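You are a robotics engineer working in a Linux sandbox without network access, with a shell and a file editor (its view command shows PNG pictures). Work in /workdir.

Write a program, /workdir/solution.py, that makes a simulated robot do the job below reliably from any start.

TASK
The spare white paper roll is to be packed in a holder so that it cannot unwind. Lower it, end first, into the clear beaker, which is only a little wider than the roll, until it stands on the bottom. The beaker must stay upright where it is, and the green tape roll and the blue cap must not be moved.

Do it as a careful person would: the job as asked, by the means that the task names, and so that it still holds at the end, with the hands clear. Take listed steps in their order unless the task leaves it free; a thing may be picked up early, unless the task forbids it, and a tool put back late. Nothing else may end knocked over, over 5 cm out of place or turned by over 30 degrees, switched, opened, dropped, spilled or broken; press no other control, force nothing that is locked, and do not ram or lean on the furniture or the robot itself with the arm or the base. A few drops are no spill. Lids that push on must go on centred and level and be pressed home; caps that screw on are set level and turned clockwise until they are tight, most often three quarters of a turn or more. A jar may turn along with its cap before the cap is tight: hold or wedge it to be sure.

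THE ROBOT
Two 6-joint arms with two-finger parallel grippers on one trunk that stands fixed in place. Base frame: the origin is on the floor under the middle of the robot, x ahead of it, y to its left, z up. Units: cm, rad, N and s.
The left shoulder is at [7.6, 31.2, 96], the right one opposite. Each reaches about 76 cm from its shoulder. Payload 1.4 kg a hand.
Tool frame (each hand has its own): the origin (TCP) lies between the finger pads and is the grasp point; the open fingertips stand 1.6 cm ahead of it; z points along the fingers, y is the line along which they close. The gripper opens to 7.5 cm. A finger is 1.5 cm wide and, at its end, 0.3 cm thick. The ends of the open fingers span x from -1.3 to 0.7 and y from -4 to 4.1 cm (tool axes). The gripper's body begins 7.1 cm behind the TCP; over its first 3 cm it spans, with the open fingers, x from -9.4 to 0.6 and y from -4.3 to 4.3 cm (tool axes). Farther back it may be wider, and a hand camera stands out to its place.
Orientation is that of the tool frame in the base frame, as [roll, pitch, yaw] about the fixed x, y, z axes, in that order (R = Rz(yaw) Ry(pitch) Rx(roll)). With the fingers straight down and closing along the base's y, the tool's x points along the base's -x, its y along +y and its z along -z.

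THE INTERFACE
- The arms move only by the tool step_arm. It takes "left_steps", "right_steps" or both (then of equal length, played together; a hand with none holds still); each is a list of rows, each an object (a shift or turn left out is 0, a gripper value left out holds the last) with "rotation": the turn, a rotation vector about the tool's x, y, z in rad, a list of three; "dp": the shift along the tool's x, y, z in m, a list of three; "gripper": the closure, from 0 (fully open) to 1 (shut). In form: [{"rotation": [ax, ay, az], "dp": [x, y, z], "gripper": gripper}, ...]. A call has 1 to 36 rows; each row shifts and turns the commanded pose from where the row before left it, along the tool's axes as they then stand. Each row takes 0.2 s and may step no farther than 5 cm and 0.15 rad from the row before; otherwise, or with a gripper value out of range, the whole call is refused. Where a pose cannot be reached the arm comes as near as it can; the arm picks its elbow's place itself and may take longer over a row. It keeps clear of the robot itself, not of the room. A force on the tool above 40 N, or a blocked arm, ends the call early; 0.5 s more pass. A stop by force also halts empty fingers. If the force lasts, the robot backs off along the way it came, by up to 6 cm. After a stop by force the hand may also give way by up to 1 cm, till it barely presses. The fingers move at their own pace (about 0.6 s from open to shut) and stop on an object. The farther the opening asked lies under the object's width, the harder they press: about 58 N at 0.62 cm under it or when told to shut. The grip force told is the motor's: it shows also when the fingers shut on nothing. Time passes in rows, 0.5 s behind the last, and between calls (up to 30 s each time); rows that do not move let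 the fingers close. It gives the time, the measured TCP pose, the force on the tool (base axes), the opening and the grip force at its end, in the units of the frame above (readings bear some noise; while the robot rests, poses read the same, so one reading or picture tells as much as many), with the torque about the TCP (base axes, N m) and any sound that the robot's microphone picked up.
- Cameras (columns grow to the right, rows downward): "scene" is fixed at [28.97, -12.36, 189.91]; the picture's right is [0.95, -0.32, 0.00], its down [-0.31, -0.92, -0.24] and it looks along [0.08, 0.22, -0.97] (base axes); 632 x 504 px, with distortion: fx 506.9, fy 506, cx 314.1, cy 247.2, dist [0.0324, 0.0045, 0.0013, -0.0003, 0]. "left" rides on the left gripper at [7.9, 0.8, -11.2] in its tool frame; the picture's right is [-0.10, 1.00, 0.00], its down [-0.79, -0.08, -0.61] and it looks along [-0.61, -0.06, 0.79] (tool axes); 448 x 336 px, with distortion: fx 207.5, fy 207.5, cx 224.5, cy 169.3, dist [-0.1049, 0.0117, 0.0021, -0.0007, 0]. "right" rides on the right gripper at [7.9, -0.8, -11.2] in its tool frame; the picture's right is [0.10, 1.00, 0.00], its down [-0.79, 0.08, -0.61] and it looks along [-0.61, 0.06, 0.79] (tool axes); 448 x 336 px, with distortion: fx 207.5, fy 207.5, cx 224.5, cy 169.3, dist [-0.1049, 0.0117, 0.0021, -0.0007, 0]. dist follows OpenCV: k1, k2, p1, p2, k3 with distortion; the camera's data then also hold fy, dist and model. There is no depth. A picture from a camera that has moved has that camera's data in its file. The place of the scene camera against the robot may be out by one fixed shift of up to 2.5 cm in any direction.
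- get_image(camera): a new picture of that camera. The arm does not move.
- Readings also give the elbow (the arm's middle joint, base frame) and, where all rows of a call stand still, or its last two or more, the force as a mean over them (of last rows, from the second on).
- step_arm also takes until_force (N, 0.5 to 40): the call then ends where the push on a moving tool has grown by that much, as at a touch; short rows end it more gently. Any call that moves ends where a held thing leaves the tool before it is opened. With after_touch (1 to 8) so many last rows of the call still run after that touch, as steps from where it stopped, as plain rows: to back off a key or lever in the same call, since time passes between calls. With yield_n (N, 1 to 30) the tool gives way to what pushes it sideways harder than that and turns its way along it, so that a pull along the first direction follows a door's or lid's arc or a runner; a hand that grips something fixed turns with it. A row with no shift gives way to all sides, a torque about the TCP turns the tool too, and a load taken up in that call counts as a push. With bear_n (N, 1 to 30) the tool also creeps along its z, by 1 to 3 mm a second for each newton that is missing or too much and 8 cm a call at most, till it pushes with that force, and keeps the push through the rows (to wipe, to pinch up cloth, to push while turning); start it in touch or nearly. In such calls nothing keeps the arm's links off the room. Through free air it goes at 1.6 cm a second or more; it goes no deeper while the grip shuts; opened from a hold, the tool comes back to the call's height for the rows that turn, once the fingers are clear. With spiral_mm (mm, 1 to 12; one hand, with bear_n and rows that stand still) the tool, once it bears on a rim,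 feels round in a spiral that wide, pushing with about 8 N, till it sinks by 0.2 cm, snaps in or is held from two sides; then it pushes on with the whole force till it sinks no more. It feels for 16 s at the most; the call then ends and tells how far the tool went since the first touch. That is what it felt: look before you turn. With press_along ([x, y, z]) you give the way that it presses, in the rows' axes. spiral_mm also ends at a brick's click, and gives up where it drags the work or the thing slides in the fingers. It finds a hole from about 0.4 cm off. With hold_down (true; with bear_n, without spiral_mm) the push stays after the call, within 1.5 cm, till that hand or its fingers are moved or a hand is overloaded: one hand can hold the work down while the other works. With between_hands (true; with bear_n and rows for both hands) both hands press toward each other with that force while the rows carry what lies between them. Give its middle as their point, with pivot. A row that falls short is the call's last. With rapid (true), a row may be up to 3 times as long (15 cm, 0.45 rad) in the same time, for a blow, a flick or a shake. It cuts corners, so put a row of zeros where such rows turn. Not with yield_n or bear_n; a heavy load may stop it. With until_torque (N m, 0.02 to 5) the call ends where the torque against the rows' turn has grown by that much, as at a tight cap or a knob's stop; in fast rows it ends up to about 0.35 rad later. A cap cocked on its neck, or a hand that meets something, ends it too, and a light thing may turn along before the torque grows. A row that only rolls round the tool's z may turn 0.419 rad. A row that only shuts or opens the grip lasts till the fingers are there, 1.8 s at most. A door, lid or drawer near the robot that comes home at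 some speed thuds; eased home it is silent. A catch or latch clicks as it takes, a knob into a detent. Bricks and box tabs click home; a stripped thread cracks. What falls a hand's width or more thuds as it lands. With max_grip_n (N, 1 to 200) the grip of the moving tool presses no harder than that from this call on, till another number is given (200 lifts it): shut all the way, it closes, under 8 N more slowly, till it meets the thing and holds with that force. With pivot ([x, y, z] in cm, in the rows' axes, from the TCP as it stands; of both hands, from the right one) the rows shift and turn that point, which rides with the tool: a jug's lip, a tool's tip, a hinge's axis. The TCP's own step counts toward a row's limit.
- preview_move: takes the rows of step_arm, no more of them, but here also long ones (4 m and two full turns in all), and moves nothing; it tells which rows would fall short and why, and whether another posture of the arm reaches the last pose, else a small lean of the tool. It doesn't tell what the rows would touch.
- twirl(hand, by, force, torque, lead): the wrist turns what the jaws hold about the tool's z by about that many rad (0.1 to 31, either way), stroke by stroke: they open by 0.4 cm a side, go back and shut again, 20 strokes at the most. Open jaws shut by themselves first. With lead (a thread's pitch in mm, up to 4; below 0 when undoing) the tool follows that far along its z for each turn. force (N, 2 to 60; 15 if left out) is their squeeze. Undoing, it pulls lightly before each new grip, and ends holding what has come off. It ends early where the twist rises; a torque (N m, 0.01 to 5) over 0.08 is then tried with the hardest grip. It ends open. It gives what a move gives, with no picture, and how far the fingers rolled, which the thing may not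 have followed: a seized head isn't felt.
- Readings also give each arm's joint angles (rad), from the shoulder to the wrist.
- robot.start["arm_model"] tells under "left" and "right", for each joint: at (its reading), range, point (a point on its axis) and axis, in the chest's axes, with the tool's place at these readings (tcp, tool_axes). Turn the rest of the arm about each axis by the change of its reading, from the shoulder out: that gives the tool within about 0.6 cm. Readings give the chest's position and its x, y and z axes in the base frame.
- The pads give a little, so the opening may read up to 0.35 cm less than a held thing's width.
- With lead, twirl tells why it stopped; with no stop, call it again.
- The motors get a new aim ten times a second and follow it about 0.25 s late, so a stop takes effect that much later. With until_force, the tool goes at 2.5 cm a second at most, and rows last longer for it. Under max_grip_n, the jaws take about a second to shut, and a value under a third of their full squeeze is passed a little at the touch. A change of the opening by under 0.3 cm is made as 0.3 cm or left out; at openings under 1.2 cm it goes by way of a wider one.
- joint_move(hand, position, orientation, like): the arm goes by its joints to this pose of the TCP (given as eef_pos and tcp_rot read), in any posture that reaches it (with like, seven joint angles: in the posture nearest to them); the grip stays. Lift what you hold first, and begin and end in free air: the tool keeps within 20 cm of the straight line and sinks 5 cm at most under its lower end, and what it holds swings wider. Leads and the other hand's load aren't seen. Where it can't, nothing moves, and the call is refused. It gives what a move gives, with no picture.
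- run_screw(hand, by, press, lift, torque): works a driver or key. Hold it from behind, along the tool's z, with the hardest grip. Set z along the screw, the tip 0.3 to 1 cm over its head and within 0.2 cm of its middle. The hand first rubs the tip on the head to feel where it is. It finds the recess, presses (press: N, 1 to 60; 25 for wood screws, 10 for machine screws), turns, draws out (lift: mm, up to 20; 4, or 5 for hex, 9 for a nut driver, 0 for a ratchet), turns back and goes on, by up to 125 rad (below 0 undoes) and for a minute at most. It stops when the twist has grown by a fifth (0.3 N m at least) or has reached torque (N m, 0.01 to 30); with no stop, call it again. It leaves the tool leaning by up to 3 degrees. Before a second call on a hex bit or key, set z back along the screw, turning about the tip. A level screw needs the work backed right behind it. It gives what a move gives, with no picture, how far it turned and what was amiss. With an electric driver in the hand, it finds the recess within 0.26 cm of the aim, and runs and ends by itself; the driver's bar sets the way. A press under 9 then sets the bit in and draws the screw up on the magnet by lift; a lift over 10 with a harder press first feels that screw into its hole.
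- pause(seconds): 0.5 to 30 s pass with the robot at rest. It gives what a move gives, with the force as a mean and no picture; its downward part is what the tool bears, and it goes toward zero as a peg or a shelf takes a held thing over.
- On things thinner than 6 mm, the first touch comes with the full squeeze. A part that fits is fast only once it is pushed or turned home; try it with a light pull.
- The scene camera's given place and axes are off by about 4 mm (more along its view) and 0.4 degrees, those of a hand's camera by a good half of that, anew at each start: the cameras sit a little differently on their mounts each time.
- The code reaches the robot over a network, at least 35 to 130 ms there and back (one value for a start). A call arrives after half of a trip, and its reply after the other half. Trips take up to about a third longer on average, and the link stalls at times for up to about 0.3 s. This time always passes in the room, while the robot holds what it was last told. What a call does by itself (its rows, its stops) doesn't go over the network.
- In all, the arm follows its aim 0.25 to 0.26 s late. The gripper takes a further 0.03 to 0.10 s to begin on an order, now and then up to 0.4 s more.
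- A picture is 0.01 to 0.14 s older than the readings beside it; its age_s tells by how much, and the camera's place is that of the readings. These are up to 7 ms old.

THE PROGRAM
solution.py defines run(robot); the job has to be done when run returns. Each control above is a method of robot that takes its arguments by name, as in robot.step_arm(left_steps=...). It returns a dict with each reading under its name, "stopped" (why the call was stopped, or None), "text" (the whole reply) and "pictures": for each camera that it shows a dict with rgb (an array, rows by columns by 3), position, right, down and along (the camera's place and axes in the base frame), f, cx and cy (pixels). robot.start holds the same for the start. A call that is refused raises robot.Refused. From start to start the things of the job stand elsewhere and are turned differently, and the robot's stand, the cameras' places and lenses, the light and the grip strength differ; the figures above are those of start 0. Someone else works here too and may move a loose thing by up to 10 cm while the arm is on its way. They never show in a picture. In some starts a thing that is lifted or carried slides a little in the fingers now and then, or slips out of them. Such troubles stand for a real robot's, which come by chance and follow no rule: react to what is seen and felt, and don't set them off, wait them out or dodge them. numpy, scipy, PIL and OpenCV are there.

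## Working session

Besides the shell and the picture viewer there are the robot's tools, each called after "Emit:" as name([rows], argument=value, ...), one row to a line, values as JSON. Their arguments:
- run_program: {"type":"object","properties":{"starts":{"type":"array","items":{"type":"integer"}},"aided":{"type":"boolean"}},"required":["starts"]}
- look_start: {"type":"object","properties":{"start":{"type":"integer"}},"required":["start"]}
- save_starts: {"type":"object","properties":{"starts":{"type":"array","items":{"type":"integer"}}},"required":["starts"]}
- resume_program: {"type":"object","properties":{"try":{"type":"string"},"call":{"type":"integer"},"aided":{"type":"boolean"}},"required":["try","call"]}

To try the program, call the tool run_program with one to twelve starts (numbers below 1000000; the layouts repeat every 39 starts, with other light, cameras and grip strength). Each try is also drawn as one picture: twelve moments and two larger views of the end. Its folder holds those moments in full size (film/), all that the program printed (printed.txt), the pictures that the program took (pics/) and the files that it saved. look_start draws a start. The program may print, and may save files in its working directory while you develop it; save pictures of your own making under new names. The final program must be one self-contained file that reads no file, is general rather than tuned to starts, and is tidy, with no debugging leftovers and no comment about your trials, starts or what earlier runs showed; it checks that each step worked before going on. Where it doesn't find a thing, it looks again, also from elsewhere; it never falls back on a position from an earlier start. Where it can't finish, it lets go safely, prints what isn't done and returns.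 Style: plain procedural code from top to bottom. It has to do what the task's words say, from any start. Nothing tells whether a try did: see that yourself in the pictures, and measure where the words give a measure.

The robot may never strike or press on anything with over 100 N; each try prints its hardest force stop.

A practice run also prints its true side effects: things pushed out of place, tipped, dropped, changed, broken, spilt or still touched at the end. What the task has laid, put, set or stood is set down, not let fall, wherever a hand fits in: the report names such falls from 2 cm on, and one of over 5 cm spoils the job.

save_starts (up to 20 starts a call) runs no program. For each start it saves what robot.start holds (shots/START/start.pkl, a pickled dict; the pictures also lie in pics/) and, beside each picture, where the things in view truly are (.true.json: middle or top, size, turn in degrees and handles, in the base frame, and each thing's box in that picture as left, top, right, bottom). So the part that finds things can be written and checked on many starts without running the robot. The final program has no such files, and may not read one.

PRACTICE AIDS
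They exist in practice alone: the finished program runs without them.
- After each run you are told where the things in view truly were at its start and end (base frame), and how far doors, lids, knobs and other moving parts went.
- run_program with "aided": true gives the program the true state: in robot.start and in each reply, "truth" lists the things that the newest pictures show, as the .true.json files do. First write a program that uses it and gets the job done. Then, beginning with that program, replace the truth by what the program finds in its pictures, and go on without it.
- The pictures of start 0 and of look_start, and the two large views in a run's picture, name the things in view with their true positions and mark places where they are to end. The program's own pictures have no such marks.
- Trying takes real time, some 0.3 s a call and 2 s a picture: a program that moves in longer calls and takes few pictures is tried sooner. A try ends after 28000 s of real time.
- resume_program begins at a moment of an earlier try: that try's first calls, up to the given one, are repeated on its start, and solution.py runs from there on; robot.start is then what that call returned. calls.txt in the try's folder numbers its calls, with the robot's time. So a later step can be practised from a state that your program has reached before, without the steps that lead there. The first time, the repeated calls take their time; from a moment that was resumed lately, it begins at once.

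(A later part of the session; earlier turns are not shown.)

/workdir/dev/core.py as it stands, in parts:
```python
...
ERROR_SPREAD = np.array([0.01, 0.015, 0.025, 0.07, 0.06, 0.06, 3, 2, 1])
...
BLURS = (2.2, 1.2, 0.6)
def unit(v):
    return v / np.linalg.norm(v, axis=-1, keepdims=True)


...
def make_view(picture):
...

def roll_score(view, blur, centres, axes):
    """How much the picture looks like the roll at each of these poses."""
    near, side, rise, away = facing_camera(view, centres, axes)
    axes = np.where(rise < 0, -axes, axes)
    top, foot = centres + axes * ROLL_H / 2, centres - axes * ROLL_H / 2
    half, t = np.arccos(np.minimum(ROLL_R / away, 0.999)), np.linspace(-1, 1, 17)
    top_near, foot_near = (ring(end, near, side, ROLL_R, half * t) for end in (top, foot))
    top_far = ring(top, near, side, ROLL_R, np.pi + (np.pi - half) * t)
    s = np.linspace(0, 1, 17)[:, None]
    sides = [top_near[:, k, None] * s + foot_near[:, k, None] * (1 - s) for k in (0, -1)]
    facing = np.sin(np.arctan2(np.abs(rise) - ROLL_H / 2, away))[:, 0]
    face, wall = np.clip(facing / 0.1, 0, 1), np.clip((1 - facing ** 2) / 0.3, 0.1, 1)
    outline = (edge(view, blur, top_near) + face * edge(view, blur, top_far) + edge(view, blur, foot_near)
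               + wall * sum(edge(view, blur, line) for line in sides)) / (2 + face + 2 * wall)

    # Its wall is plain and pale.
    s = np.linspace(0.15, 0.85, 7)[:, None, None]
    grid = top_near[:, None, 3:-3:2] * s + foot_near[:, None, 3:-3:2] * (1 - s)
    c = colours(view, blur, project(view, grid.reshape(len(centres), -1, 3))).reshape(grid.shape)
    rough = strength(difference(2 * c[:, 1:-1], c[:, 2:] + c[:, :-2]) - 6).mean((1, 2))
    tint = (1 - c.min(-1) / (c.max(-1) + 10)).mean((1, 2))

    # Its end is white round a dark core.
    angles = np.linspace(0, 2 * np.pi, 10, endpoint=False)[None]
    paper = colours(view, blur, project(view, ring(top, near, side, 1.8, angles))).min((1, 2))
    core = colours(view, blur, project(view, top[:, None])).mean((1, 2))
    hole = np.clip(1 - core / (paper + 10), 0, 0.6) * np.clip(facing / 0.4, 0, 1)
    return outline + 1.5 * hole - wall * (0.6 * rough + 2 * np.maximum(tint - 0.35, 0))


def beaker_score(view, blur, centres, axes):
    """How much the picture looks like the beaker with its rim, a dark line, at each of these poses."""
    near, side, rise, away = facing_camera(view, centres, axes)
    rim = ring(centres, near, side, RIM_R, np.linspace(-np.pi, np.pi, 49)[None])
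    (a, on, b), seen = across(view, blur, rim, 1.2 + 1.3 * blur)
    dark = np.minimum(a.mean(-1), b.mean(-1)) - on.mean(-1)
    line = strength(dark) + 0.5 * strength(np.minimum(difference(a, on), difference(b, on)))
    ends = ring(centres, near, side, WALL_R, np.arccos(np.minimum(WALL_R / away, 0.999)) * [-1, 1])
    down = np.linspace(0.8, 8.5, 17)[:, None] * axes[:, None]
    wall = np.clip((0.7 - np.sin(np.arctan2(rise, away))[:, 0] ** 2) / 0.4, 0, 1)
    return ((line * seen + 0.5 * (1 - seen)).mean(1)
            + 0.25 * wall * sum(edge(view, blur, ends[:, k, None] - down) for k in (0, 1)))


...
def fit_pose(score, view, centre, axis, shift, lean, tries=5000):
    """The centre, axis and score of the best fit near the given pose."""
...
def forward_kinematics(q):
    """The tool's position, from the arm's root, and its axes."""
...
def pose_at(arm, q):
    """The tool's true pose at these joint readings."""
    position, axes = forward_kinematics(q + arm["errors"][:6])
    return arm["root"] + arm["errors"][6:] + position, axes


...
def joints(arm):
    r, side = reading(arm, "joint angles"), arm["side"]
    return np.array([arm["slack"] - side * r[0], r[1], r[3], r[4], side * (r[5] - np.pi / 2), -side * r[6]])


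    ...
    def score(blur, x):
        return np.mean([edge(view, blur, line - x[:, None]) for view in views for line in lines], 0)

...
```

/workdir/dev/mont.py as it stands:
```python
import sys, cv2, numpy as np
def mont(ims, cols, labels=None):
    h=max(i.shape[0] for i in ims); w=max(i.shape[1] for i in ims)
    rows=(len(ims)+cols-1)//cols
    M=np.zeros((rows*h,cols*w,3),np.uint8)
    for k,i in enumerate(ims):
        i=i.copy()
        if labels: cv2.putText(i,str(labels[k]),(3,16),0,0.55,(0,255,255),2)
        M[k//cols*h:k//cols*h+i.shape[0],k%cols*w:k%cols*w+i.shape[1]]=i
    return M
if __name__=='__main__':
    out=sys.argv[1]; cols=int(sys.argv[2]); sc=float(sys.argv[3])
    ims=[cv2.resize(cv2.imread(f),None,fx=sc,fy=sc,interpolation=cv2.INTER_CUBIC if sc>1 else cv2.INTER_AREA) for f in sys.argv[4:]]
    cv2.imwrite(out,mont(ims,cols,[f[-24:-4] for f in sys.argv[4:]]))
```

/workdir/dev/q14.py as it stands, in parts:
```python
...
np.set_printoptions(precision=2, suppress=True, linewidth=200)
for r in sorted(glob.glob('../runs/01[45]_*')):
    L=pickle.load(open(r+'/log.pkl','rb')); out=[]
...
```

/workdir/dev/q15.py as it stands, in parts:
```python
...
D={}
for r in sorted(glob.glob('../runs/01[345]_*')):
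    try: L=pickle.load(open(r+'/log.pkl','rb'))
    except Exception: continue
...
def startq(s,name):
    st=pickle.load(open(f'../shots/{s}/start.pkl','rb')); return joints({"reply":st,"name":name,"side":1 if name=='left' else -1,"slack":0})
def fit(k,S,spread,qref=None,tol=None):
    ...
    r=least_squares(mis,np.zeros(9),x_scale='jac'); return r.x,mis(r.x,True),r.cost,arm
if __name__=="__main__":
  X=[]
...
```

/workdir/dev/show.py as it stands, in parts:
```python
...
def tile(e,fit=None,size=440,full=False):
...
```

```bash
cd /workdir/dev; cat > q16.py <<'E'
import sys,pickle,glob; sys.path.insert(0,'.')
from core import *
np.set_printoptions(precision=2, suppress=True, linewidth=220)
def startq(s,name):
    st=pickle.load(open(f'../shots/{s}/start.pkl','rb')); return joints({"reply":st,"name":name,"side":1 if name=='left' else -1,"slack":0})
C=[]
for r in sorted(glob.glob('../runs/01[45]_*')):
    L=pickle.load(open(r+'/log.pkl','rb')); found={}; per={}
    for e in L[:40]:
        if e['cam']=='scene' and e['kind'] in('roll_score','beaker_score'):
            if e['kind'] in found: break
            if e['true'] is not None: found[e['kind']]=(e['fit'][0]*[1,1,0]+e['true']*[0,0,1],e['true'])
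        if e.get('q') is None or e.get('true') is None or e['kind'] not in found: continue
        if e['kind']=='roll_score' and e['held'] is not None:
            if np.linalg.norm(e['fit'][0])<5 and e['fit'][2]>1: per.setdefault(e['cam'],[]).append(('h',e))
            continue
        if e['kind']=='roll_score' and (abs(e['true'][2]-92.85)>.1 or e['fit'][2]<1.2): continue
        if e['fit'][2]<.6: continue
        per.setdefault(e['cam'],[]).append((e['kind'],e))
    for cam,S in per.items(): C.append((r[8:],cam,found,S,startq(int(r.split('start')[1]),cam)))
def calib(cam,found,S,spread,qref,tol,mean):
    side=1 if cam=='left' else -1; arm={"root":np.array([6.,30*side,96])}
    kinds=sorted({k for k,_ in S}); dbt=[.5 if k[0]=='b' or len(kinds)==1 else 3 for k in kinds]; sp=np.r_[spread,np.repeat(dbt,2)]; cen={}
    def mis(x):
        arm['errors']=x[:9]; parts=[x/sp]
        for k,s in zip(kinds,x[9:].reshape(-1,2)): cen[k]=found[k][0]+[*s,0]
        if qref is not None: parts.append((forward_kinematics(qref+x[:6])[0]-forward_kinematics(qref)[0]-mean)/tol)
        for k,e in S:
            c,a=e['fit'][:2]; p,A=pose_at(arm,e['q']); off,ray=A.T@(cen[k]-p)-c,c-e['pos']; d,al=np.linalg.norm(ray),off@unit(ray)
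            parts+=[np.arcsinh(z) for z in((off-al*unit(ray))/(0.06+0.003*d),[al/(0.0006*d*d)],(A@a)[:2]/.02)]
        return np.concatenate(parts)
    mis(least_squares(mis,np.zeros(len(sp)),x_scale='jac').x); return arm,cen
def evaluate(spread,ref,tol=.35,mean=0,show=False):
    E=[];Rr=[];H=[]
    for r,cam,found,S,q0 in C:
        sv=[(k,e) for k,e in S if k!='h' and e['held'] is None and np.linalg.norm(e['fit'][0]-e['pos'])>19][:4]
        if len(sv)<2: continue
        side=1 if cam=='left' else -1
        qref={'none':None,'start':q0,'fixed':np.array([0,.14,2.06,.94,0,0])}[ref]
        arm,cen=calib(cam,found,sv,spread,qref,tol,mean); k0='beaker_score' if 'beaker_score' in cen else 'roll_score'
        shift=cen[k0]-found[k0][1]; es=[]; hs=[]
        for k,e in S:
            if any(e is f for _,f in sv): continue
            p,A=pose_at(arm,e['q'])
            if k=='h': (hs if e['true'][2]>110 else es).append(p+A@e['fit'][0]-shift-e['true'])
            elif k in cen: es.append(p+A@e['fit'][0]-cen[k])
        Rr.append(arm['errors'][6:8]-shift[:2]); H+=hs[:1]
        if es: E.append(np.array(es)[np.argmax(np.linalg.norm(es,axis=1))])
        if show: print(r,cam,np.degrees(arm['errors'][:6]),'root',Rr[-1],arm['errors'][8].round(2),'worst',E[-1] if es else '','ho',hs[:1])
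    print(ref,tol,spread,'worst rms',np.sqrt((np.array(E)**2).mean(0)),'max',np.abs(E).max(0),'root',np.sqrt((np.array(Rr)**2).mean(0)),np.abs(Rr).max(0),'ho',np.sqrt((np.array(H)**2).mean(0)),np.abs(H).max(0))
if __name__=="__main__":
    evaluate(ERROR_SPREAD,'none')
    new=np.array([.02,.045,.055,.055,.045,.055,1.5,1.5,.3])
    evaluate(new,'start',show=True); evaluate(new,'fixed'); evaluate(new,'start',.35,np.array([-.25,0,.2])); evaluate(new,'start',.2); evaluate(new,'start',.6)
    new[8]=.6;evaluate(new,'start'); new[8]=.1;evaluate(new,'start')
E
python3 q16.py
```

```text
none 0.35 [0.01 0.01 0.03 0.07 0.06 0.06 3.   2.   1.  ] worst rms [0.28 0.24 0.18] max [0.67 0.8  0.37] root [0.96 0.5 ] [2.53 1.08] ho [0.3  0.38 0.46] [0.52 1.03 0.87]
014_start0 left [-0.76  0.19 -0.45  0.84  0.8   4.16] root [0.02 0.06] 0.19 worst [0.34 0.02 0.14] ho []
014_start1 left [ 0.04 -0.14 -0.03  0.18 -0.4   0.95] root [-0.3   0.18] 0.05 worst [-0.06  0.02  0.23] ho []
014_start1 right [ 0.48  1.4  -1.75  2.35 -0.5  -2.88] root [ 0.39 -0.54] 0.07 worst  ho []
014_start10 left [-0.29  1.16 -1.23  1.6   0.02  2.83] root [0.16 0.4 ] 0.16 worst [0.37 0.29 0.18] ho []
014_start14 left [-0.38 -0.42  0.18 -0.36  0.22  0.2 ] root [-0.37  0.3 ] 0.07 worst [-0.   -0.15  0.19] ho [array([-0.44,  0.36,  0.29])]
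014_start14 right [-0.16  1.12 -1.27  1.91  0.5  -2.32] root [0.12 0.27] 0.08 worst [ 0.27 -0.09  0.14] ho [array([-0.09,  0.23,  0.01])]
014_start20 left [ 0.64  0.04 -0.01  0.06 -0.61 -3.41] root [-0.63 -0.05] 0.03 worst [-0.11 -0.2   0.19] ho [array([ 0.35, -0.61,  0.6 ])]
014_start20 right [ 0.29 -2.02  1.54 -1.86 -0.49 -0.47] root [-1.15  0.14] 0.1 worst  ho [array([-0.55,  0.15, -0.04])]
014_start27 left [-0.72  1.65 -1.1   2.34  1.49 -1.18] root [0.3  0.52] 0.18 worst [-0.19  0.23  0.12] ho []
014_start28 left [-0.09  0.52 -0.6   0.63  0.07  0.81] root [-0.42  0.14] 0.05 worst [-0.31  0.03  0.05] ho [array([-0.55,  0.24,  0.46])]
014_start28 right [ 0.48  1.11 -1.15  1.53 -0.44 -2.38] root [ 0.19 -0.45] 0.08 worst [ 0.25 -0.02  0.24] ho [array([ 0.28, -0.23, -0.04])]
014_start3 left [-0.4   1.18 -1.05  1.77  0.42  1.49] root [-0.05  0.38] 0.09 worst [-0.05  0.05 -0.23] ho [array([-0.54, -0.04,  0.34])]
014_start3 right [ 0.47 -1.46  1.18 -1.49 -0.31 -1.93] root [-0.68  0.08] 0.02 worst [0.55 0.29 0.21] ho [array([ 0.24,  0.62, -0.41])]
014_start6 left [ 0.33  0.01 -0.44  0.05 -0.42 -2.76] root [-0.61  0.04] 0.09 worst [-0.05  0.    0.23] ho [array([-0.07, -0.33,  0.84])]
014_start6 right [ 0.22 -0.31  0.27 -0.37 -0.37 -1.01] root [-0.18  0.11] 0.03 worst [ 0.29 -0.05 -0.07] ho [array([0.07, 0.25, 0.11])]
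014_start7 left [-0.25  0.48 -0.74  0.98  0.2   1.19] root [-0.15  0.22] 0.13 worst [ 0.11 -0.08 -0.06] ho []
014_start8 left [-0.3   1.59 -1.14  2.06  0.49  1.95] root [0.23 0.45] 0.08 worst [0.35 0.5  0.13] ho []
014_start9 left [ 0.12  2.89 -2.97  4.24  0.31 -0.36] root [0.2  0.36] 0.12 worst [-0.18  0.12 -0.31] ho [array([-0.58,  0.05,  0.08])]
014_start9 right [ 0.02  3.31 -3.14  4.11 -0.28  0.41] root [ 0.71 -1.52] 0.06 worst [-0.03  0.12 -0.26] ho [array([ 0.26, -0.57, -0.29])]
015_start1 left [ 0.01  0.48 -0.67  0.86 -0.53  1.32] root [-0.06  0.3 ] 0.11 worst [-0.27  0.01  0.15] ho [array([ 0.33, -0.24, -0.28])]
015_start1 right [ 0.56  1.43 -1.78  2.39 -0.62 -3.24] root [ 0.39 -0.51] 0.1 worst [ 0.34 -0.08  0.2 ] ho [array([-0.14, -0.01,  0.52])]
015_start10 left [-0.9   0.69 -0.23  0.58  2.03  0.05] root [0.23 0.85] 0.09 worst [ 0.31  0.62 -0.19] ho []
015_start20 left [ 0.49  0.48 -0.67  0.9  -0.77 -2.62] root [-0.7  -0.37] 0.12 worst [-0.36 -0.51 -0.05] ho [array([ 0.35, -1.65, -1.08])]
015_start20 right [ 0.52 -2.13  1.76 -2.27 -0.93 -0.94] root [-1.12  0.07] 0.06 worst  ho [array([ 0.17, -0.11,  0.83])]
015_start25 left [-0.56  0.52  0.11  0.65  1.39 -0.18] root [0.29 0.87] 0.02 worst [ 0.28  0.37 -0.34] ho []
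015_start3 left [-0.29  1.2  -1.03  1.97  0.02  1.8 ] root [0.28 0.33] 0.14 worst [ 0.3  -0.06  0.24] ho [array([ 0.04,  0.14, -0.08])]
015_start3 right [ 0.51 -1.63  1.46 -1.94 -0.47 -1.91] root [-0.73 -0.09] -0.0 worst [0.55 0.27 0.39] ho [array([ 0.55, -0.14,  0.68])]
015_start35 left [-0.65  0.32 -0.07  0.56  1.09  3.61] root [-0.07  0.58] 0.07 worst [0.1  0.49 0.16] ho []
start 0.35 [0.02 0.04 0.06 0.06 0.04 0.06 1.5  1.5  0.3 ] worst rms [0.28 0.26 0.21] max [0.55 0.62 0.39] root [0.49 0.48] [1.15 1.52] ho [0.36 0.49 0.5 ] [0.58 1.65 1.08]
fixed 0.35 [0.02 0.04 0.06 0.06 0.04 0.06 1.5  1.5  0.3 ] worst rms [0.29 0.27 0.21] max [0.56 0.64 0.39] root [0.48 0.49] [1.16 1.53] ho [0.36 0.49 0.5 ] [0.58 1.63 1.07]
start 0.35 [0.02 0.04 0.06 0.06 0.04 0.06 1.5  1.5  0.3 ] worst rms [0.27 0.25 0.22] max [0.58 0.56 0.43] root [0.45 0.4 ] [1.01 1.44] ho [0.36 0.52 0.5 ] [0.66 1.75 0.99]
start 0.2 [0.02 0.04 0.06 0.06 0.04 0.06 1.5  1.5  0.3 ] worst rms [0.31 0.27 0.22] max [0.57 0.6  0.41] root [0.48 0.57] [1.13 1.63] ho [0.39 0.53 0.51] [0.78 1.79 1.2 ]
start 0.6 [0.02 0.04 0.06 0.06 0.04 0.06 1.5  1.5  0.3 ] worst rms [0.26 0.26 0.19] max [0.54 0.66 0.37] root [0.54 0.38] [1.22 1.32] ho [0.34 0.45 0.49] [0.53 1.47 0.98]
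start 0.35 [0.02 0.04 0.06 0.06 0.04 0.06 1.5  1.5  0.6 ] worst rms [0.29 0.26 0.21] max [0.55 0.62 0.39] root [0.49 0.48] [1.17 1.51] ho [0.36 0.49 0.49] [0.55 1.62 1.  ]
start 0.35 [0.02 0.04 0.06 0.06 0.04 0.06 1.5  1.5  0.1 ] worst rms [0.28 0.26 0.2 ] max [0.55 0.62 0.39] root [0.48 0.48] [1.15 1.52] ho [0.37 0.5  0.5 ] [0.63 1.67 1.12]
```

```bash
cd /workdir/dev; cat > q17.py <<'E'
from q15 import *
for k in [(10,'left'),(35,'left'),(25,'left'),(3,'right'),(20,'right')]:
    S=D[k]; x,R,c,arm=fit(k,S,np.array([.05,.06,.08,.1,.1,.1,.01,.01,.01])); print(k,np.degrees(x[:6]))
    for s,r in zip(S,R):
        p,A=pose_at(arm,s[0]); print('   ',s[5],s[0],'dist %.0f'%np.linalg.norm(s[1]-s[4]),r,'off',s[3]-p-A@s[1])
E
python3 q17.py; grep -E "RELEASE" ../runs/01[45]*/out.txt | cut -c1-200
```

```text
(10, 'left') [ 0.2   0.79 -1.07  1.84 -0.79  3.33]
    r [-0.22 -0.12  1.87  0.44  0.11  1.14] dist 27 [ 0.11 -0.11 -0.14  0.14] off [-0.12 -0.05  0.09]
    r [-0.06 -0.02  1.73  0.53 -0.11 -1.17] dist 26 [0.15 0.08 0.27 0.23] off [ 0.03  0.17 -0.02]
    b [-0.76  0.34  1.28  0.54  0.08  1.11] dist 20 [ 0.06 -0.   -0.38  2.27] off [0.06 0.01 0.  ]
    b [-0.6   0.46  1.05  0.73 -0.06 -1.21] dist 20 [ 0.25  0.31 -1.34  0.93] off [ 0.36  0.15 -0.12]
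    r [-0.11  0.04  1.91  0.32  0.01 -0.05] dist 18 [ 0.08  0.   -0.75 -0.23] off [ 0.01 -0.07  0.04]
    r [-0.11  0.16  1.84  0.26 -0.   -0.05] dist 15 [ 0.05  0.01 -0.12  0.05] off [0.03 0.   0.04]
    r [-0.11  0.18  1.92  0.16  0.01 -0.05] dist 14 [ 0.08  0.02 -0.26 -0.29] off [-0.   -0.07 -0.04]
    h [-0.11  0.18  1.92  0.16  0.01 -0.05] dist 14 [0.12 0.   0.   0.  ] off [-0.07 -0.09  0.04]
    h [-0.11 -0.11  1.92  0.18  0.02 -0.05] dist 14 [0.13 0.   0.   0.  ] off [-0.05 -0.09 -0.09]
    h [-0.67  0.5   1.07  0.71  0.01 -0.05] dist 14 [0.15 0.   0.   0.  ] off [-0.04 -0.14 -0.03]
    b [-0.67  0.5   1.07  0.71  0.01 -0.05] dist 16 [ 0.07  0.14 -0.12  0.65] off [ 0.09 -0.13 -0.02]
    b [-0.79  0.33  1.3   0.56  0.08  1.16] dist 21 [ 0.76 -1.09  0.02 -9.22] off [-0.27  1.25  0.35]
    b [-0.63  0.59  0.83  0.88 -0.07 -1.13] dist 19 [ 0.19  0.25 -0.98  0.13] off [ 0.3   0.06 -0.07]
    r [-0.21 -0.09  1.83  0.42  0.05  1.18] dist 26 [ 0.14 -0.13  0.05 -0.09] off [-0.16 -0.05  0.09]
    r [-0.03 -0.02  1.72  0.55 -0.17 -1.11] dist 26 [ 0.12  0.11  0.04 -0.03] off [ 0.05  0.14 -0.06]
    r [-0.08 -0.01  1.93  0.37 -0.07  0.03] dist 20 [ 0.02  0.05 -0.4   0.29] off [ 0.03 -0.03 -0.03]
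    r [-0.08  0.09  1.93  0.27 -0.07  0.01] dist 17 [ 0.08  0.01 -0.21  0.02] off [-0.01 -0.08  0.  ]
    r [-0.08  0.19  1.89  0.2  -0.06  0.01] dist 14 [ 0.1  -0.01  0.08 -0.23] off [-0.01 -0.08  0.06]
    h [-0.08  0.19  1.89  0.19 -0.06  0.01] dist 14 [0.15 0.   0.   0.  ] off [-0.04 -0.11  0.09]
    h [-0.08 -0.11  1.89  0.21 -0.06  0.01] dist 14 [0.13 0.   0.   0.  ] off [-0.07 -0.05 -0.1 ]
    h [-0.67  0.24  1.34  0.7  -0.03 -0.01] dist 14 [0.12 0.   0.   0.  ] off [ 0.06  0.03 -0.1 ]
    h [-0.67  0.59  0.86  0.85 -0.04  0.  ] dist 14 [0.18 0.   0.   0.  ] off [0.16 0.06 0.02]
    b [-0.67  0.59  0.86  0.85 -0.04  0.  ] dist 16 [ 0.25  0.07 -0.    0.67] off [0.25 0.07 0.05]
    b [-0.77  0.34  1.28  0.53  0.04  1.15] dist 20 [ 0.15  0.09 -0.56  1.97] off [-0.05  0.05 -0.16]
(35, 'left') [-0.01  0.05  0.06  0.76 -0.56  5.81]
    b [-0.3   0.39  1.21  0.57  0.08  1.17] dist 22 [  0.6   -1.12   1.17 -12.97] off [-0.56  1.    0.54]
    b [-0.16  0.61  0.81  0.9  -0.08 -1.13] dist 20 [ 0.1   0.08 -1.57 -0.08] off [0.1  0.08 0.  ]
    r [-0.25 -0.15  1.9   0.41  0.06  1.13] dist 26 [ 0.22  0.07 -0.1  -0.18] off [-0.01 -0.23  0.02]
    r [-0.06 -0.05  1.75  0.56 -0.15 -1.16] dist 26 [ 0.13  0.06 -0.77  0.07] off [-0.01  0.13 -0.05]
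    r [-0.12 -0.06  1.98  0.36 -0.05 -0.04] dist 20 [ 0.03  0.05 -1.01  0.31] off [ 0.03 -0.04 -0.03]
    r [-0.12  0.04  1.98  0.26 -0.04 -0.06] dist 17 [ 0.06  0.05 -0.85  0.42] off [ 0.02 -0.02 -0.07]
    h [-0.12  0.14  1.95  0.2  -0.03 -0.06] dist 15 [0.13 0.   0.   0.  ] off [ 0.06 -0.1   0.05]
    h [-0.12 -0.16  1.95  0.22 -0.03 -0.06] dist 15 [0.16 0.   0.   0.  ] off [-0.05 -0.1  -0.12]
    h [-0.2   0.23  1.34  0.72 -0.03 -0.06] dist 15 [0.09 0.   0.   0.  ] off [-0.02 -0.07  0.05]
    h [-0.2   0.53  0.99  0.77 -0.02 -0.07] dist 15 [0.11 0.   0.   0.  ] off [ 0.07 -0.01  0.08]
    b [-0.2   0.53  0.99  0.77 -0.02 -0.07] dist 16 [ 0.25  0.15 -0.33  0.25] off [0.26 0.05 0.1 ]
    b [-0.31  0.35  1.27  0.52  0.06  1.09] dist 20 [ 0.19  0.05 -1.62  0.85] off [-0.02 -0.2   0.03]
(25, 'left') [ 0.4   0.44 -0.04  1.09 -0.74  1.93]
    b [-0.71  0.56  0.95  0.66  0.08  1.17] dist 21 [ 0.52 -0.86  0.81 -6.65] off [-0.21  0.92  0.34]
    b [-0.56  0.68  0.75  0.8  -0.07 -1.12] dist 19 [ 0.23  0.33 -1.11  0.11] off [ 0.31  0.21 -0.14]
    r [-0.22  0.81  0.6   0.75  0.02  1.2 ] dist 26 [ 0.19 -0.06 -0.35  0.05] off [ 0.03 -0.12  0.16]
    r [-0.11  0.7   0.82  0.63 -0.12 -1.15] dist 26 [ 0.14 -0.1  -1.37 -0.39] off [ 0.01 -0.13  0.11]
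    r [-0.15  0.7   1.05  0.46 -0.04  0.02] dist 21 [ 0.06  0.05 -1.3   0.33] off [ 0.02 -0.04 -0.06]
    r [-0.15  0.82  0.9   0.48 -0.04  0.01] dist 18 [ 0.12  0.09 -0.75 -0.01] off [ 0.13 -0.02  0.09]
    r [-0.15  0.97  0.71  0.52 -0.02  0.  ] dist 15 [ 0.08  0.08 -0.56 -0.08] off [ 0.06 -0.01 -0.09]
    h [-0.15  0.96  0.73  0.51 -0.02 -0.  ] dist 15 [0.31 0.   0.   0.  ] off [ 0.02 -0.13  0.28]
    h [-0.15  0.76  0.74  0.52 -0.02 -0.  ] dist 15 [0.22 0.   0.   0.  ] off [ 0.   -0.21  0.05]
    h [-0.61  0.27  1.35  0.56 -0.01 -0.01] dist 15 [0.16 0.   0.   0.  ] off [-0.09  0.12  0.02]
    h [-0.61  0.57  0.99  0.61 -0.   -0.  ] dist 15 [0.08 0.   0.   0.  ] off [-0.01  0.07  0.04]
    b [-0.61  0.57  0.99  0.61 -0.   -0.  ] dist 16 [ 0.03  0.11 -0.87  0.5 ] off [ 0.08 -0.04 -0.07]
    b [-0.71  0.55  0.96  0.62  0.07  1.16] dist 20 [ 0.04  0.02 -0.36  1.96] off [ 0.04  0.01 -0.02]
(3, 'right') [ 0.63 -2.48  2.59 -1.27  0.31 -2.29]
    b [0.41 0.83 0.74 0.33 0.07 1.2 ] dist 22 [ 0.24 -0.04  1.6   0.52] off [ 0.08 -0.15  0.18]
    b [ 0.56  0.85  0.81  0.22 -0.07 -1.17] dist 20 [ 0.17  0.06  0.34 -0.33] off [-0.11  0.14 -0.04]
    h [0.07 0.51 0.99 0.95 0.78 1.82] dist 14 [0.85 0.   0.   0.  ] off [-0.21 -0.73  0.38]
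    h [0.07 0.51 0.99 0.95 0.78 1.82] dist 14 [0.83 0.   0.   0.  ] off [ 0.   -0.79  0.25]
    h [0.47 1.06 0.5  0.27 0.01 0.04] dist 14 [0.87 0.   0.   0.  ] off [-0.77 -0.37 -0.19]
    b [0.47 1.06 0.5  0.27 0.01 0.04] dist 14 [ 0.03 -0.74  1.28 -0.04] off [-0.64 -0.37  0.05]
    b [0.42 0.84 0.72 0.35 0.07 1.2 ] dist 22 [ 0.35 -0.    1.64  0.59] off [ 0.16 -0.18  0.24]
    b [ 0.56  0.85  0.81  0.22 -0.07 -1.16] dist 20 [ 0.16  0.    0.34 -0.37] off [-0.12  0.1   0.01]
    h [ 0.86  0.88  1.13 -0.66 -0.41  1.21] dist 14 [0.94 0.   0.   0.  ] off [-0.86 -0.06 -0.38]
    h [ 0.86  0.88  1.13 -0.66 -0.41  1.21] dist 14 [1.28 0.   0.   0.  ] off [-0.94  0.03 -0.87]
    b [0.47 1.06 0.46 0.33 0.02 0.03] dist 15 [ 0.33 -0.81  0.99 -0.38] off [-0.72 -0.46 -0.21]
    b [0.41 0.84 0.84 0.19 0.07 1.24] dist 20 [ 0.4  -0.12  2.07  0.45] off [ 0.06 -0.27  0.31]
(20, 'right') [ 1.61 -2.25  0.22  0.47 -3.76 -0.07]
    b [0.26 0.81 0.69 0.32 0.07 1.2 ] dist 31 [ 0.22 -2.    0.32  0.73] off [-1.53  0.41  1.24]
    b [ 0.35  0.99  0.63  0.16 -0.08 -1.2 ] dist 23 [ 0.59 -0.11  0.19 -1.03] off [-0.44 -0.02 -0.41]
    h [0.1  0.41 1.   1.08 0.57 1.78] dist 14 [0.52 0.   0.   0.  ] off [-0.22 -0.36  0.3 ]
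    h [0.1  0.41 1.   1.08 0.57 1.78] dist 14 [0.47 0.   0.   0.  ] off [-0.29 -0.33  0.16]
    b [0.26 0.81 0.7  0.31 0.07 1.2 ] dist 29 [0.31 0.13 3.13 0.09] off [ 0.23 -0.19  0.16]
    b [ 0.36  0.97  0.6   0.24 -0.07 -1.19] dist 24 [ 0.49 -0.2  -0.01 -0.55] off [-0.47 -0.01 -0.24]
    h [ 0.96  0.89  1.17 -0.83 -0.69  1.06] dist 14 [1.36 0.   0.   0.  ] off [-0.89 -0.14 -1.02]
    h [-0.01  0.37  0.87  1.42 -0.02  1.8 ] dist 15 [0.48 0.   0.   0.  ] off [ 0.4  -0.12  0.24]
../runs/014_start0/out.txt:  RELEASE roll-rim [-0.15  0.13 -1.57] tilts 1 0 fall 4.7 meant [-0.03  0.04 -1.56]
../runs/014_start1/out.txt:  RELEASE roll-rim [-0.08 -0.02 -1.67] tilts 179 0 fall 4.6 meant [ 0.02  0.02 -1.56]
../runs/014_start14/out.txt:  RELEASE roll-rim [-0.12 -0.02 -1.47] tilts 178 0 fall 4.8 meant [ 0.05  0.03 -1.53]
../runs/014_start27/out.txt:  RELEASE roll-rim [-0.08  0.1  -2.37] tilts 0 0 fall 3.9 meant [ 0.02  0.05 -2.26]
../runs/014_start28/out.txt:  RELEASE roll-rim [-0.11 -0.02 -1.67] tilts 179 0 fall 4.6 meant [-0.04  0.1  -1.59]
../runs/014_start3/out.txt:  RELEASE roll-rim [ 0.01 -0.28 -1.57] tilts 179 0 fall 4.7 meant [ 0.12 -0.05 -1.56]
../runs/014_start6/out.txt:  RELEASE roll-rim [-0.27 -0.09 -1.47] tilts 178 0 fall 4.8 meant [ 0.02  0.1  -1.38]
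../runs/014_start7/out.txt:  RELEASE roll-rim [ 0.   -0.33 -1.67] tilts 174 1 fall 4.7 meant [ 0.28  0.1  -1.86]
../runs/014_start8/out.txt:  RELEASE roll-rim [-0.01 -0.02 -1.87] tilts 3 0 fall 4.4 meant [ 0.01 -0.04 -1.7 ]
../runs/014_start9/out.txt:  RELEASE roll-rim [ 0.09  0.04 -1.87] tilts 177 0 fall 4.5 meant [ 0.03 -0.05 -1.7 ]
../runs/015_start1/out.txt:  RELEASE roll-rim [-0.08 -0.12 -1.87] tilts 178 0 fall 4.5 meant [ 0.06 -0.11 -1.69] depth 1.19
../runs/015_start10/out.txt:  RELEASE roll-rim [ 0.08 -0.19 -2.07] tilts 2 0 fall 4.3 meant [ 0.04 -0.02 -1.66] depth 1.08
../runs/015_start25/out.txt:  RELEASE roll-rim [ 0.   -0.17 -1.47] tilts 2 0 fall 4.8 meant [-0.06 -0.1  -1.44] depth 1.32
../runs/015_start3/out.txt:  RELEASE roll-rim [-0.29 -0.18 -1.57] tilts 179 0 fall 4.7 meant [-0.03  0.03 -1.44] depth 1.24
../runs/015_start35/out.txt:  RELEASE roll-rim [-0.   -0.04 -1.57] tilts 0 0 fall 4.7 meant [ 0.04  0.15 -1.47] depth 1.42
```

```bash
cd /workdir/dev; cat show.py; grep -E "fit#" ../runs/015_start35/out.txt | head -3 | cut -c1-200;  grep -E "fit#" ../runs/015_start10/out.txt | head -3 | cut -c1-200; grep -E "fit#" ../runs/015_start20/out.txt | sed -n 5,6p | cut -c1-200; python3 show.py '015_start35:4' '015_start10:4' '015_start25:4' '015_start20:8' -f
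```

```text
import sys,pickle;sys.path.insert(0,'dev')
from core import *
from mont import mont
def view_of(e):
    v=make_view(e['pic']);v['position'],v['axes']=e['pos'],e['axes']
    if 'clear' in e:v['clear']=e['clear'].astype(np.float32)
    return v
def outline(v,kind,c,a):
    c,a=c[None],a[None];near,side,rise,away=facing_camera(v,c,a);ang=np.linspace(-np.pi,np.pi,41)[None];s=np.linspace(0,1,10)[:,None]
    if kind=='roll_score':
        half=np.arccos(np.minimum(ROLL_R/away,.999));t=np.linspace(-1,1,17)
        A,B=[ring(c+k*a*ROLL_H/2,near,side,ROLL_R,half*t)[0] for k in(-1,1)]
        return np.vstack([A,B,A[0]*s+B[0]*(1-s),A[-1]*s+B[-1]*(1-s)])
    e=ring(c,near,side,WALL_R,np.arccos(np.minimum(WALL_R/away,.999))*[-1,1])[0]
    return np.vstack([ring(c,near,side,RIM_R,ang)[0],e[0]-9*s*a,e[1]-9*s*a])
def tile(e,fit=None,size=440,full=False):
    v=view_of(e);rgb=e['pic']['rgb'][...,::-1];fit=fit or e.get('fit')
    if fit is None or full: ctr,half=np.array([224,168.]),224
    if fit is not None:
        px=project(v,outline(v,e['kind'],fit[0],fit[1]))
        if not full: ctr=(px.min(0)+px.max(0))/2;half=max((px.max(0)-px.min(0)).max()*.5+25,45)
    S=size/2/half;M=np.array([[S,0,size/2-S*ctr[0]],[0,S,size/2-S*ctr[1]]])
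    im=cv2.warpAffine(np.ascontiguousarray(rgb),M,(size,size),flags=cv2.INTER_CUBIC)
    if fit is not None:
        for p in px@M[:,:2].T+M[:,2]: cv2.circle(im,(int(p[0]*8),int(p[1]*8)),10,(0,0,255),-1,cv2.LINE_AA,3)
    return im
if __name__=='__main__':
    import glob
    ims=[];lab=[];full='-f' in sys.argv
    for a in [a for a in sys.argv[1:] if a!='-f']:
        run,ks=a.split(':');L=pickle.load(open(glob.glob(f'runs/{run}/log.pkl')[0],'rb'))
        for k in (range(len(L)) if ks=='' else map(int,ks.split(','))): ims.append(tile(L[k],full=full));lab.append(f'{run[-8:]} #{k}')
    cv2.imwrite('dev/m.png',mont(ims,min(4,len(ims)),lab))
  fit#5 left beak s=1.56 at [60.47 17.15 99.08] moved [-0.22 -2.49 -0.42] daxis [ 0.03 -0.15 -0.01] err [ 0.56 -1.89 -0.42]
  fit#6 left beak s=2.14 at [ 60.46  20.5  100.21] moved [-0.25  1.02  0.71] daxis [-0.06  0.08 -0.01] err [0.55 1.47 0.71]
  fit#7 left roll s=2.54 at [51.71 24.87 92.44] moved [-0.26  0.53 -0.41] daxis [ 0.01  0.03 -0.  ] err [ 0.51  1.27 -0.39]
  fit#5 left beak s=1.63 at [49.4  -5.92 99.56] moved [ 1.04 -1.66  0.06] daxis [ 0.01 -0.11 -0.01] err [ 0.18 -1.71  0.06]
  fit#6 left beak s=2.02 at [ 48.22  -3.49 100.03] moved [-0.18  0.91  0.53] daxis [-0.03  0.07 -0.  ] err [-1.    0.73  0.53]
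  fit#7 left roll s=2.74 at [51.64 25.53 92.39] moved [-0.22  1.03 -0.46] daxis [-0.01  0.03 -0.  ] err [-1.16  0.63 -0.44]
  fit#9 right beak s=2.60 at [80.07 -7.41 96.9 ] moved [-0.57  0.39 -2.6 ] daxis [ 0.09 -0.   -0.  ] err [ 0.1  0.1 -2.6]
  fit#10 right beak s=2.76 at [81.32 -7.93 99.66] moved [ 0.65 -0.18  0.16] daxis [-0.04 -0.02 -0.  ] err [ 1.34 -0.41  0.16]Traceback (most recent call last):
  File "/workdir/dev/show.py", line 31, in <module>
    run,ks=a.split(':');L=pickle.load(open(glob.glob(f'runs/{run}/log.pkl')[0],'rb'))
                                           ~~~~~~~~~~~~~~~~~~~~~~~~~~~~~~~~^^^
IndexError: list index out of range
```

```bash
cd /workdir; python3 dev/show.py '015_start35:5' '015_start10:5' '015_start25:5' '015_start20:9'
```

```text
(no output)
```

View /workdir/dev/m.png

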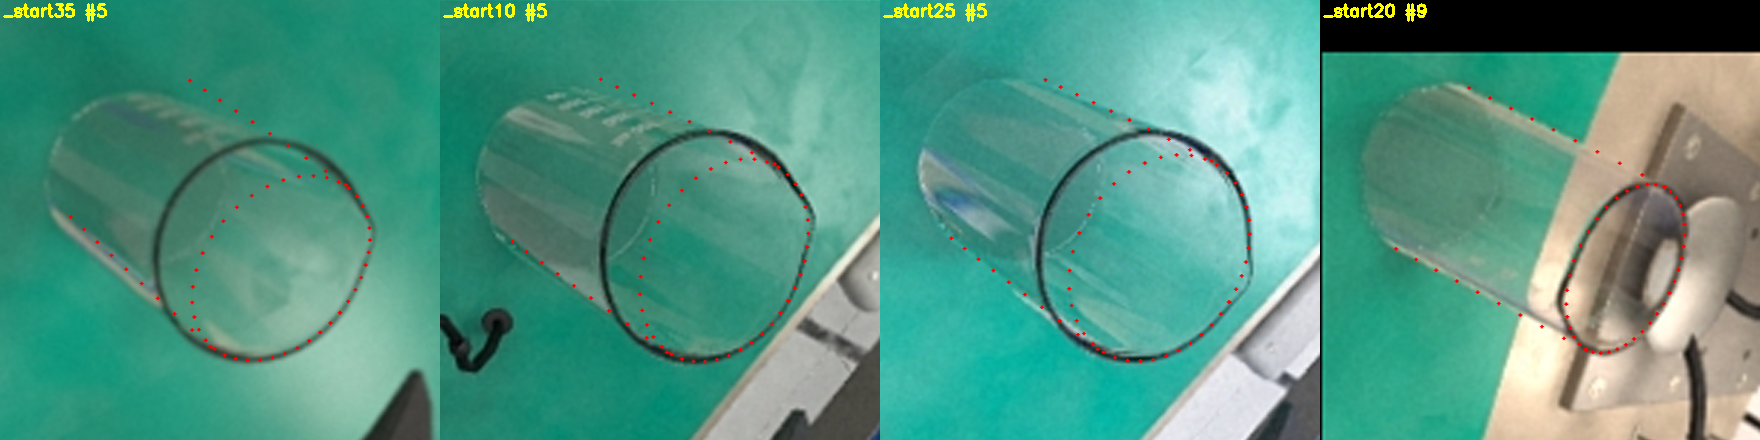

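```bash
cd /workdir/dev; cat > bench.py <<'E'
import sys,pickle,glob,time; sys.path.insert(0,'.')
import core; from core import *
np.set_printoptions(precision=2, suppress=True, linewidth=220)
def view_of(e):
    v=make_view(e['pic']);v['position'],v['axes']=e['pos'],e['axes']
    v['clear']=e['clear'].astype(np.float32); return v
def cases(pat='../runs/01[45]_*',limit=45):
    for r in sorted(glob.glob(pat)):
        for i,e in enumerate(pickle.load(open(r+'/log.pkl','rb'))[:limit]):
            if e.get('q') is not None and e.get('prior') is not None: yield r[8:],i,e
if __name__=='__main__':
    B=[(r,i,e) for r,i,e in cases() if np.max(e['prior'][2])>=2.4 and np.linalg.norm(e['fit'][0]-e['pos'])>18.5 and (e['kind'][0]=='b' or (e['true'] is not None and e['true'][2]<93))]
    print(len(B),sum(e['kind'][0]=='b' for _,_,e in B)); pickle.dump(B,open('survey.pkl','wb'))
E
python3 bench.py
cat > b1.py <<'E'
from bench import *
B=pickle.load(open('survey.pkl','rb')); part=int(sys.argv[1]); out={}
for n,(r,i,e) in enumerate(B):
    if n%2!=part: continue
    v=view_of(e); sc=getattr(core,e['kind']); c,a=e['prior'][:2]; best=None
    for c0 in (e['fit'][0],):
      for a0 in (a,e['fit'][1]):
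        for k in range(2):
            f=fit_pose(sc,v,c0+.01*k,a0,2.0,.1,8000+k)
            s=sc(v,.6,f[0][None],f[1][None])[0]
            if best is None or s>best[2]: best=(f[0],f[1],s)
    s0=sc(v,.6,e['fit'][0][None],e['fit'][1][None])[0]
    out[n]=best
    if best[2]-s0>.08 or np.linalg.norm(best[0]-e['fit'][0])>.5: print(r,i,e['kind'],'%.2f -> %.2f'%(s0,best[2]),best[0]-e['fit'][0],best[1]-e['fit'][1])
pickle.dump(out,open(f'ref{part}.pkl','wb'))
E
export OMP_NUM_THREADS=1; time (python3 b1.py 0 & python3 b1.py 1; wait)
```

```text
97 53
015_start25 5 beaker_score 1.91 -> 2.72 [ 0.6   0.1  -0.84] [ 0.14 -0.02 -0.1 ]
015_start35 5 beaker_score 1.63 -> 2.01 [ 0.97  0.21 -1.04] [ 0.22  0.03 -0.09]
014_start20 5 beaker_score 2.22 -> 2.51 [ 0.52  0.84 -1.29] [-0.03 -0.01  0.04]
014_start7 16 beaker_score 1.13 -> 1.62 [ 0.47 -0.17 -0.47] [ 0.14 -0.02 -0.11]
015_start10 5 beaker_score 1.67 -> 2.28 [ 0.69 -0.02 -1.01] [ 0.16 -0.03 -0.12]
015_start20 44 beaker_score 2.66 -> 2.76 [-0.05 -0.18  0.35] [-0. -0. -0.]
real	3m16.100s
user	6m14.048s
sys	0m7.615s
```

```bash
cd /workdir/dev; cat > b2.py <<'E'
from bench import *
B=pickle.load(open('survey.pkl','rb')); ref={**pickle.load(open('ref0.pkl','rb')),**pickle.load(open('ref1.pkl','rb'))}
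old=core.best_fit
def make(blurs,sizes,rounds,solo):
  def best_fit(score, spread, tries):
    rng = np.random.default_rng(0)
    spread = np.array(spread, float)
    def rated(blur, x):
        return score(blur, x) - 0.05 * ((x / spread) ** 2).sum(1) - (np.abs(x) > 1.3 * spread).any(1)
    x = rng.uniform(-1, 1, (tries, len(spread))) * spread
    for blur, size, n, so in zip(blurs, sizes, rounds, solo):
        s = np.concatenate([rated(blur, part) for part in np.array_split(x, len(x) // 2000 + 1)])
        keep = np.argsort(-s)[:size]
        x, s = x[keep], s[keep]
        for _ in range(n):
            lead = np.argsort(-s)[rng.integers(size // 3, size=size)]
            a, b = rng.integers(size, size=(2, size))
            if so: trial = x + rng.normal(0,1,x.shape)*np.minimum(spread*.25,so)*rng.uniform(.2,1,(size,1))
            else: trial = (x + rng.uniform(0, 0.8, (size, 1)) * (x[lead] - x) + rng.uniform(0.1, 0.7, (size, 1)) * (x[a] - x[b])
                     + rng.normal(0, 0.004 * blur, x.shape) * spread)
            t = rated(blur, trial)
            x[t > s], s[t > s] = trial[t > s], t[t > s]
    return x[s.argmax()], s.max()
  return best_fit
def restart(sc,v,c,a,sh,le,tr):
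    f=fit_pose(sc,v,c,a,sh,le,tr//2); return fit_pose(sc,v,f[0],a,1.5,le,tr//2)
V={'old':(old,fit_pose),'restart':(old,restart),'blur4':(make((4,2.2,1.2,.6),(300,200,120,60),(8,12,18,25),(0,0,0,0)),fit_pose),
   'solo':(make((2.2,2.2,1.2,.6),(600,200,120,60),(15,12,18,25),(.5,0,0,0)),fit_pose),
   'solo4':(make((4,2.2,1.2,.6),(500,200,120,60),(15,12,18,25),(.7,0,0,0)),fit_pose)}
core.BLURS=(4,2.2,1.2,.6)
views={n:view_of(e) for n,(r,i,e) in enumerate(B) if e['kind'][0]=='b'}
core.BLURS=(2.2,1.2,.6)
for name in sys.argv[1:]:
    core.best_fit,f=V[name]; rng=np.random.default_rng(1); bad=[]; t0=time.time(); N=0
    for n,v in views.items():
        r,i,e=B[n]; hard=(r,i) in (('015_start25',5),('015_start35',5),('014_start20',5),('014_start7',16),('015_start10',5))
        for k in range(4 if hard else 1):
            c=ref[n][0]+rng.uniform(-2.5,2.5,3); a=unit(ref[n][1]+rng.normal(0,.04,3))
            g=f(beaker_score,v,c,a,5,.15,24000); s=beaker_score(v,.6,g[0][None],g[1][None])[0]; N+=1
            if ref[n][2]-s>.15: bad.append((r,i,round(float(ref[n][2]-s),2)))
    print(name,'%d/%d'%(len(bad),N),'%.1fs'%((time.time()-t0)/N),bad,flush=True)
E
export OMP_NUM_THREADS=1; time (python3 b2.py old blur4 solo4 & python3 b2.py restart solo; wait)
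```

```text
old 15/68 1.7s [('014_start0', 5, 0.24), ('014_start1', 6, 0.84), ('014_start14', 6, 1.32), ('014_start20', 6, 0.79), ('014_start27', 6, 0.98), ('014_start3', 6, 0.17), ('014_start6', 6, 0.33), ('014_start7', 6, 0.6), ('014_start7', 16, 0.52), ('014_start7', 16, 0.21), ('014_start7', 16, 0.39), ('014_start9', 6, 0.18), ('015_start1', 10, 1.1), ('015_start10', 5, 0.2), ('015_start25', 6, 0.57)]
restart 5/68 2.1s [('014_start20', 5, 0.22), ('014_start20', 5, 0.22), ('014_start20', 6, 0.78), ('014_start7', 16, 0.3), ('015_start20', 44, 0.4)]
blur4 38/68 1.9s [('014_start0', 5, 0.76), ('014_start0', 6, 0.42), ('014_start1', 5, 1.6), ('014_start1', 6, 1.22), ('014_start1', 13, 1.04), ('014_start1', 14, 1.26), ('014_start1', 21, 1.3), ('014_start10', 5, 0.18), ('014_start14', 5, 0.29), ('014_start14', 6, 1.33), ('014_start20', 6, 0.79), ('014_start27', 5, 1.07), ('014_start27', 6, 1.1), ('014_start27', 16, 0.67), ('014_start28', 5, 1.28), ('014_start3', 6, 0.16), ('014_start6', 5, 0.77), ('014_start6', 6, 1.26), ('014_start7', 5, 0.31), ('014_start7', 6, 0.66), ('014_start7', 16, 0.53), ('014_start7', 16, 0.71), ('014_start7', 16, 0.74), ('014_start7', 17, 0.65), ('014_start9', 5, 0.29), ('014_start9', 6, 1.31), ('015_start1', 10, 1.25), ('015_start10', 5, 1.14), ('015_start10', 6, 0.2), ('015_start20', 10, 1.04), ('015_start20', 41, 0.38), ('015_start20', 43, 0.68), ('015_start25', 5, 0.9), ('015_start25', 6, 0.86), ('015_start35', 5, 0.62), ('015_start35', 5, 0.8), ('015_start35', 5, 0.58), ('015_start35', 6, 1.29)]
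solo 13/68 2.3s [('014_start0', 5, 0.34), ('014_start1', 6, 0.83), ('014_start14', 6, 0.88), ('014_start20', 6, 0.27), ('014_start6', 6, 0.67), ('014_start7', 6, 0.17), ('014_start7', 16, 0.38), ('014_start7', 16, 0.32), ('014_start7', 16, 0.41), ('014_start9', 6, 0.4), ('015_start1', 10, 0.6), ('015_start10', 5, 0.53), ('015_start35', 6, 0.18)]
solo4 31/68 2.1s [('014_start0', 5, 0.59), ('014_start0', 6, 0.27), ('014_start1', 5, 1.19), ('014_start1', 6, 1.23), ('014_start1', 13, 0.57), ('014_start1', 14, 1.19), ('014_start1', 21, 0.34), ('014_start14', 5, 0.23), ('014_start14', 6, 1.32), ('014_start20', 6, 0.8), ('014_start27', 5, 1.01), ('014_start27', 6, 1.03), ('014_start27', 16, 0.3), ('014_start28', 5, 0.65), ('014_start3', 6, 0.16), ('014_start6', 6, 1.27), ('014_start7', 6, 0.66), ('014_start7', 16, 0.48), ('014_start7', 16, 0.71), ('014_start7', 16, 0.7), ('014_start9', 6, 1.19), ('015_start1', 10, 1.24), ('015_start10', 5, 0.89), ('015_start20', 6, 0.18), ('015_start20', 43, 1.25), ('015_start20', 44, 0.46), ('015_start25', 5, 0.24), ('015_start25', 6, 0.78), ('015_start35', 5, 0.6), ('015_start35', 5, 0.77), ('015_start35', 6, 0.78)]
real	6m28.529s
user	10m40.614s
sys	0m35.338s
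```

```bash
cd /workdir/dev; cat > b3.py <<'E'
import sys; sys.argv=sys.argv[:1]
exec(open('b2.py').read())
from show import tile; from mont import mont
rng=np.random.default_rng(1); ims=[];lab=[]
for n,v in views.items():
    r,i,e=B[n]
    if (r,i) not in [('014_start0', 5), ('014_start1', 6), ('014_start14', 6), ('014_start20', 6), ('014_start27', 6),  ('014_start6', 6), ('014_start7', 6), ('014_start7', 16), ('015_start1', 10), ('015_start10', 5), ('015_start25', 6),('015_start35',5)]: continue
    for k in range(4):
        c=ref[n][0]+rng.uniform(-2.5,2.5,3); a=unit(ref[n][1]+rng.normal(0,.04,3))
        g=fit_pose(beaker_score,v,c,a,5,.15,24000)
        S=np.array([[beaker_score(v,b,f[0][None],f[1][None])[0] for b in BLURS] for f in (ref[n],g)])
        if S[0,2]-S[1,2]>.15: print(r,i,'ref',S[0],'got',S[1],g[0]-ref[n][0]); ims.append(tile(e,g)); lab.append(r+str(i)); break
cv2.imwrite('m.png',mont(ims,4,lab))
E
python3 b3.py
```

```text
014_start0 5 ref [1.32 1.68 1.74] got [1.17 1.48 1.5 ] [-0.09 -0.    0.05]
014_start1 6 ref [1.49 2.07 2.39] got [1.24 1.52 1.54] [-0.13  0.03 -0.02]
014_start14 6 ref [2.21 2.93 3.41] got [1.67 2.   2.07] [-0.24  0.1   0.6 ]
014_start20 6 ref [1.76 2.42 2.77] got [1.67 2.27 2.53] [-0.14  0.12  0.31]
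014_start7 6 ref [1.17 1.49 1.58] got [1.12 1.2  1.07] [ 0.07 -0.24 -0.57]
014_start7 16 ref [1.09 1.47 1.62] got [1.11 1.36 1.39] [ 0.1   0.17 -0.33]
015_start1 10 ref [1.54 2.14 2.45] got [1.03 1.41 1.64] [-0.2   0.09  0.55]
015_start35 5 ref [1.45 1.87 2.01] got [1.24 1.54 1.61] [-0.95 -0.21  1.08]
```

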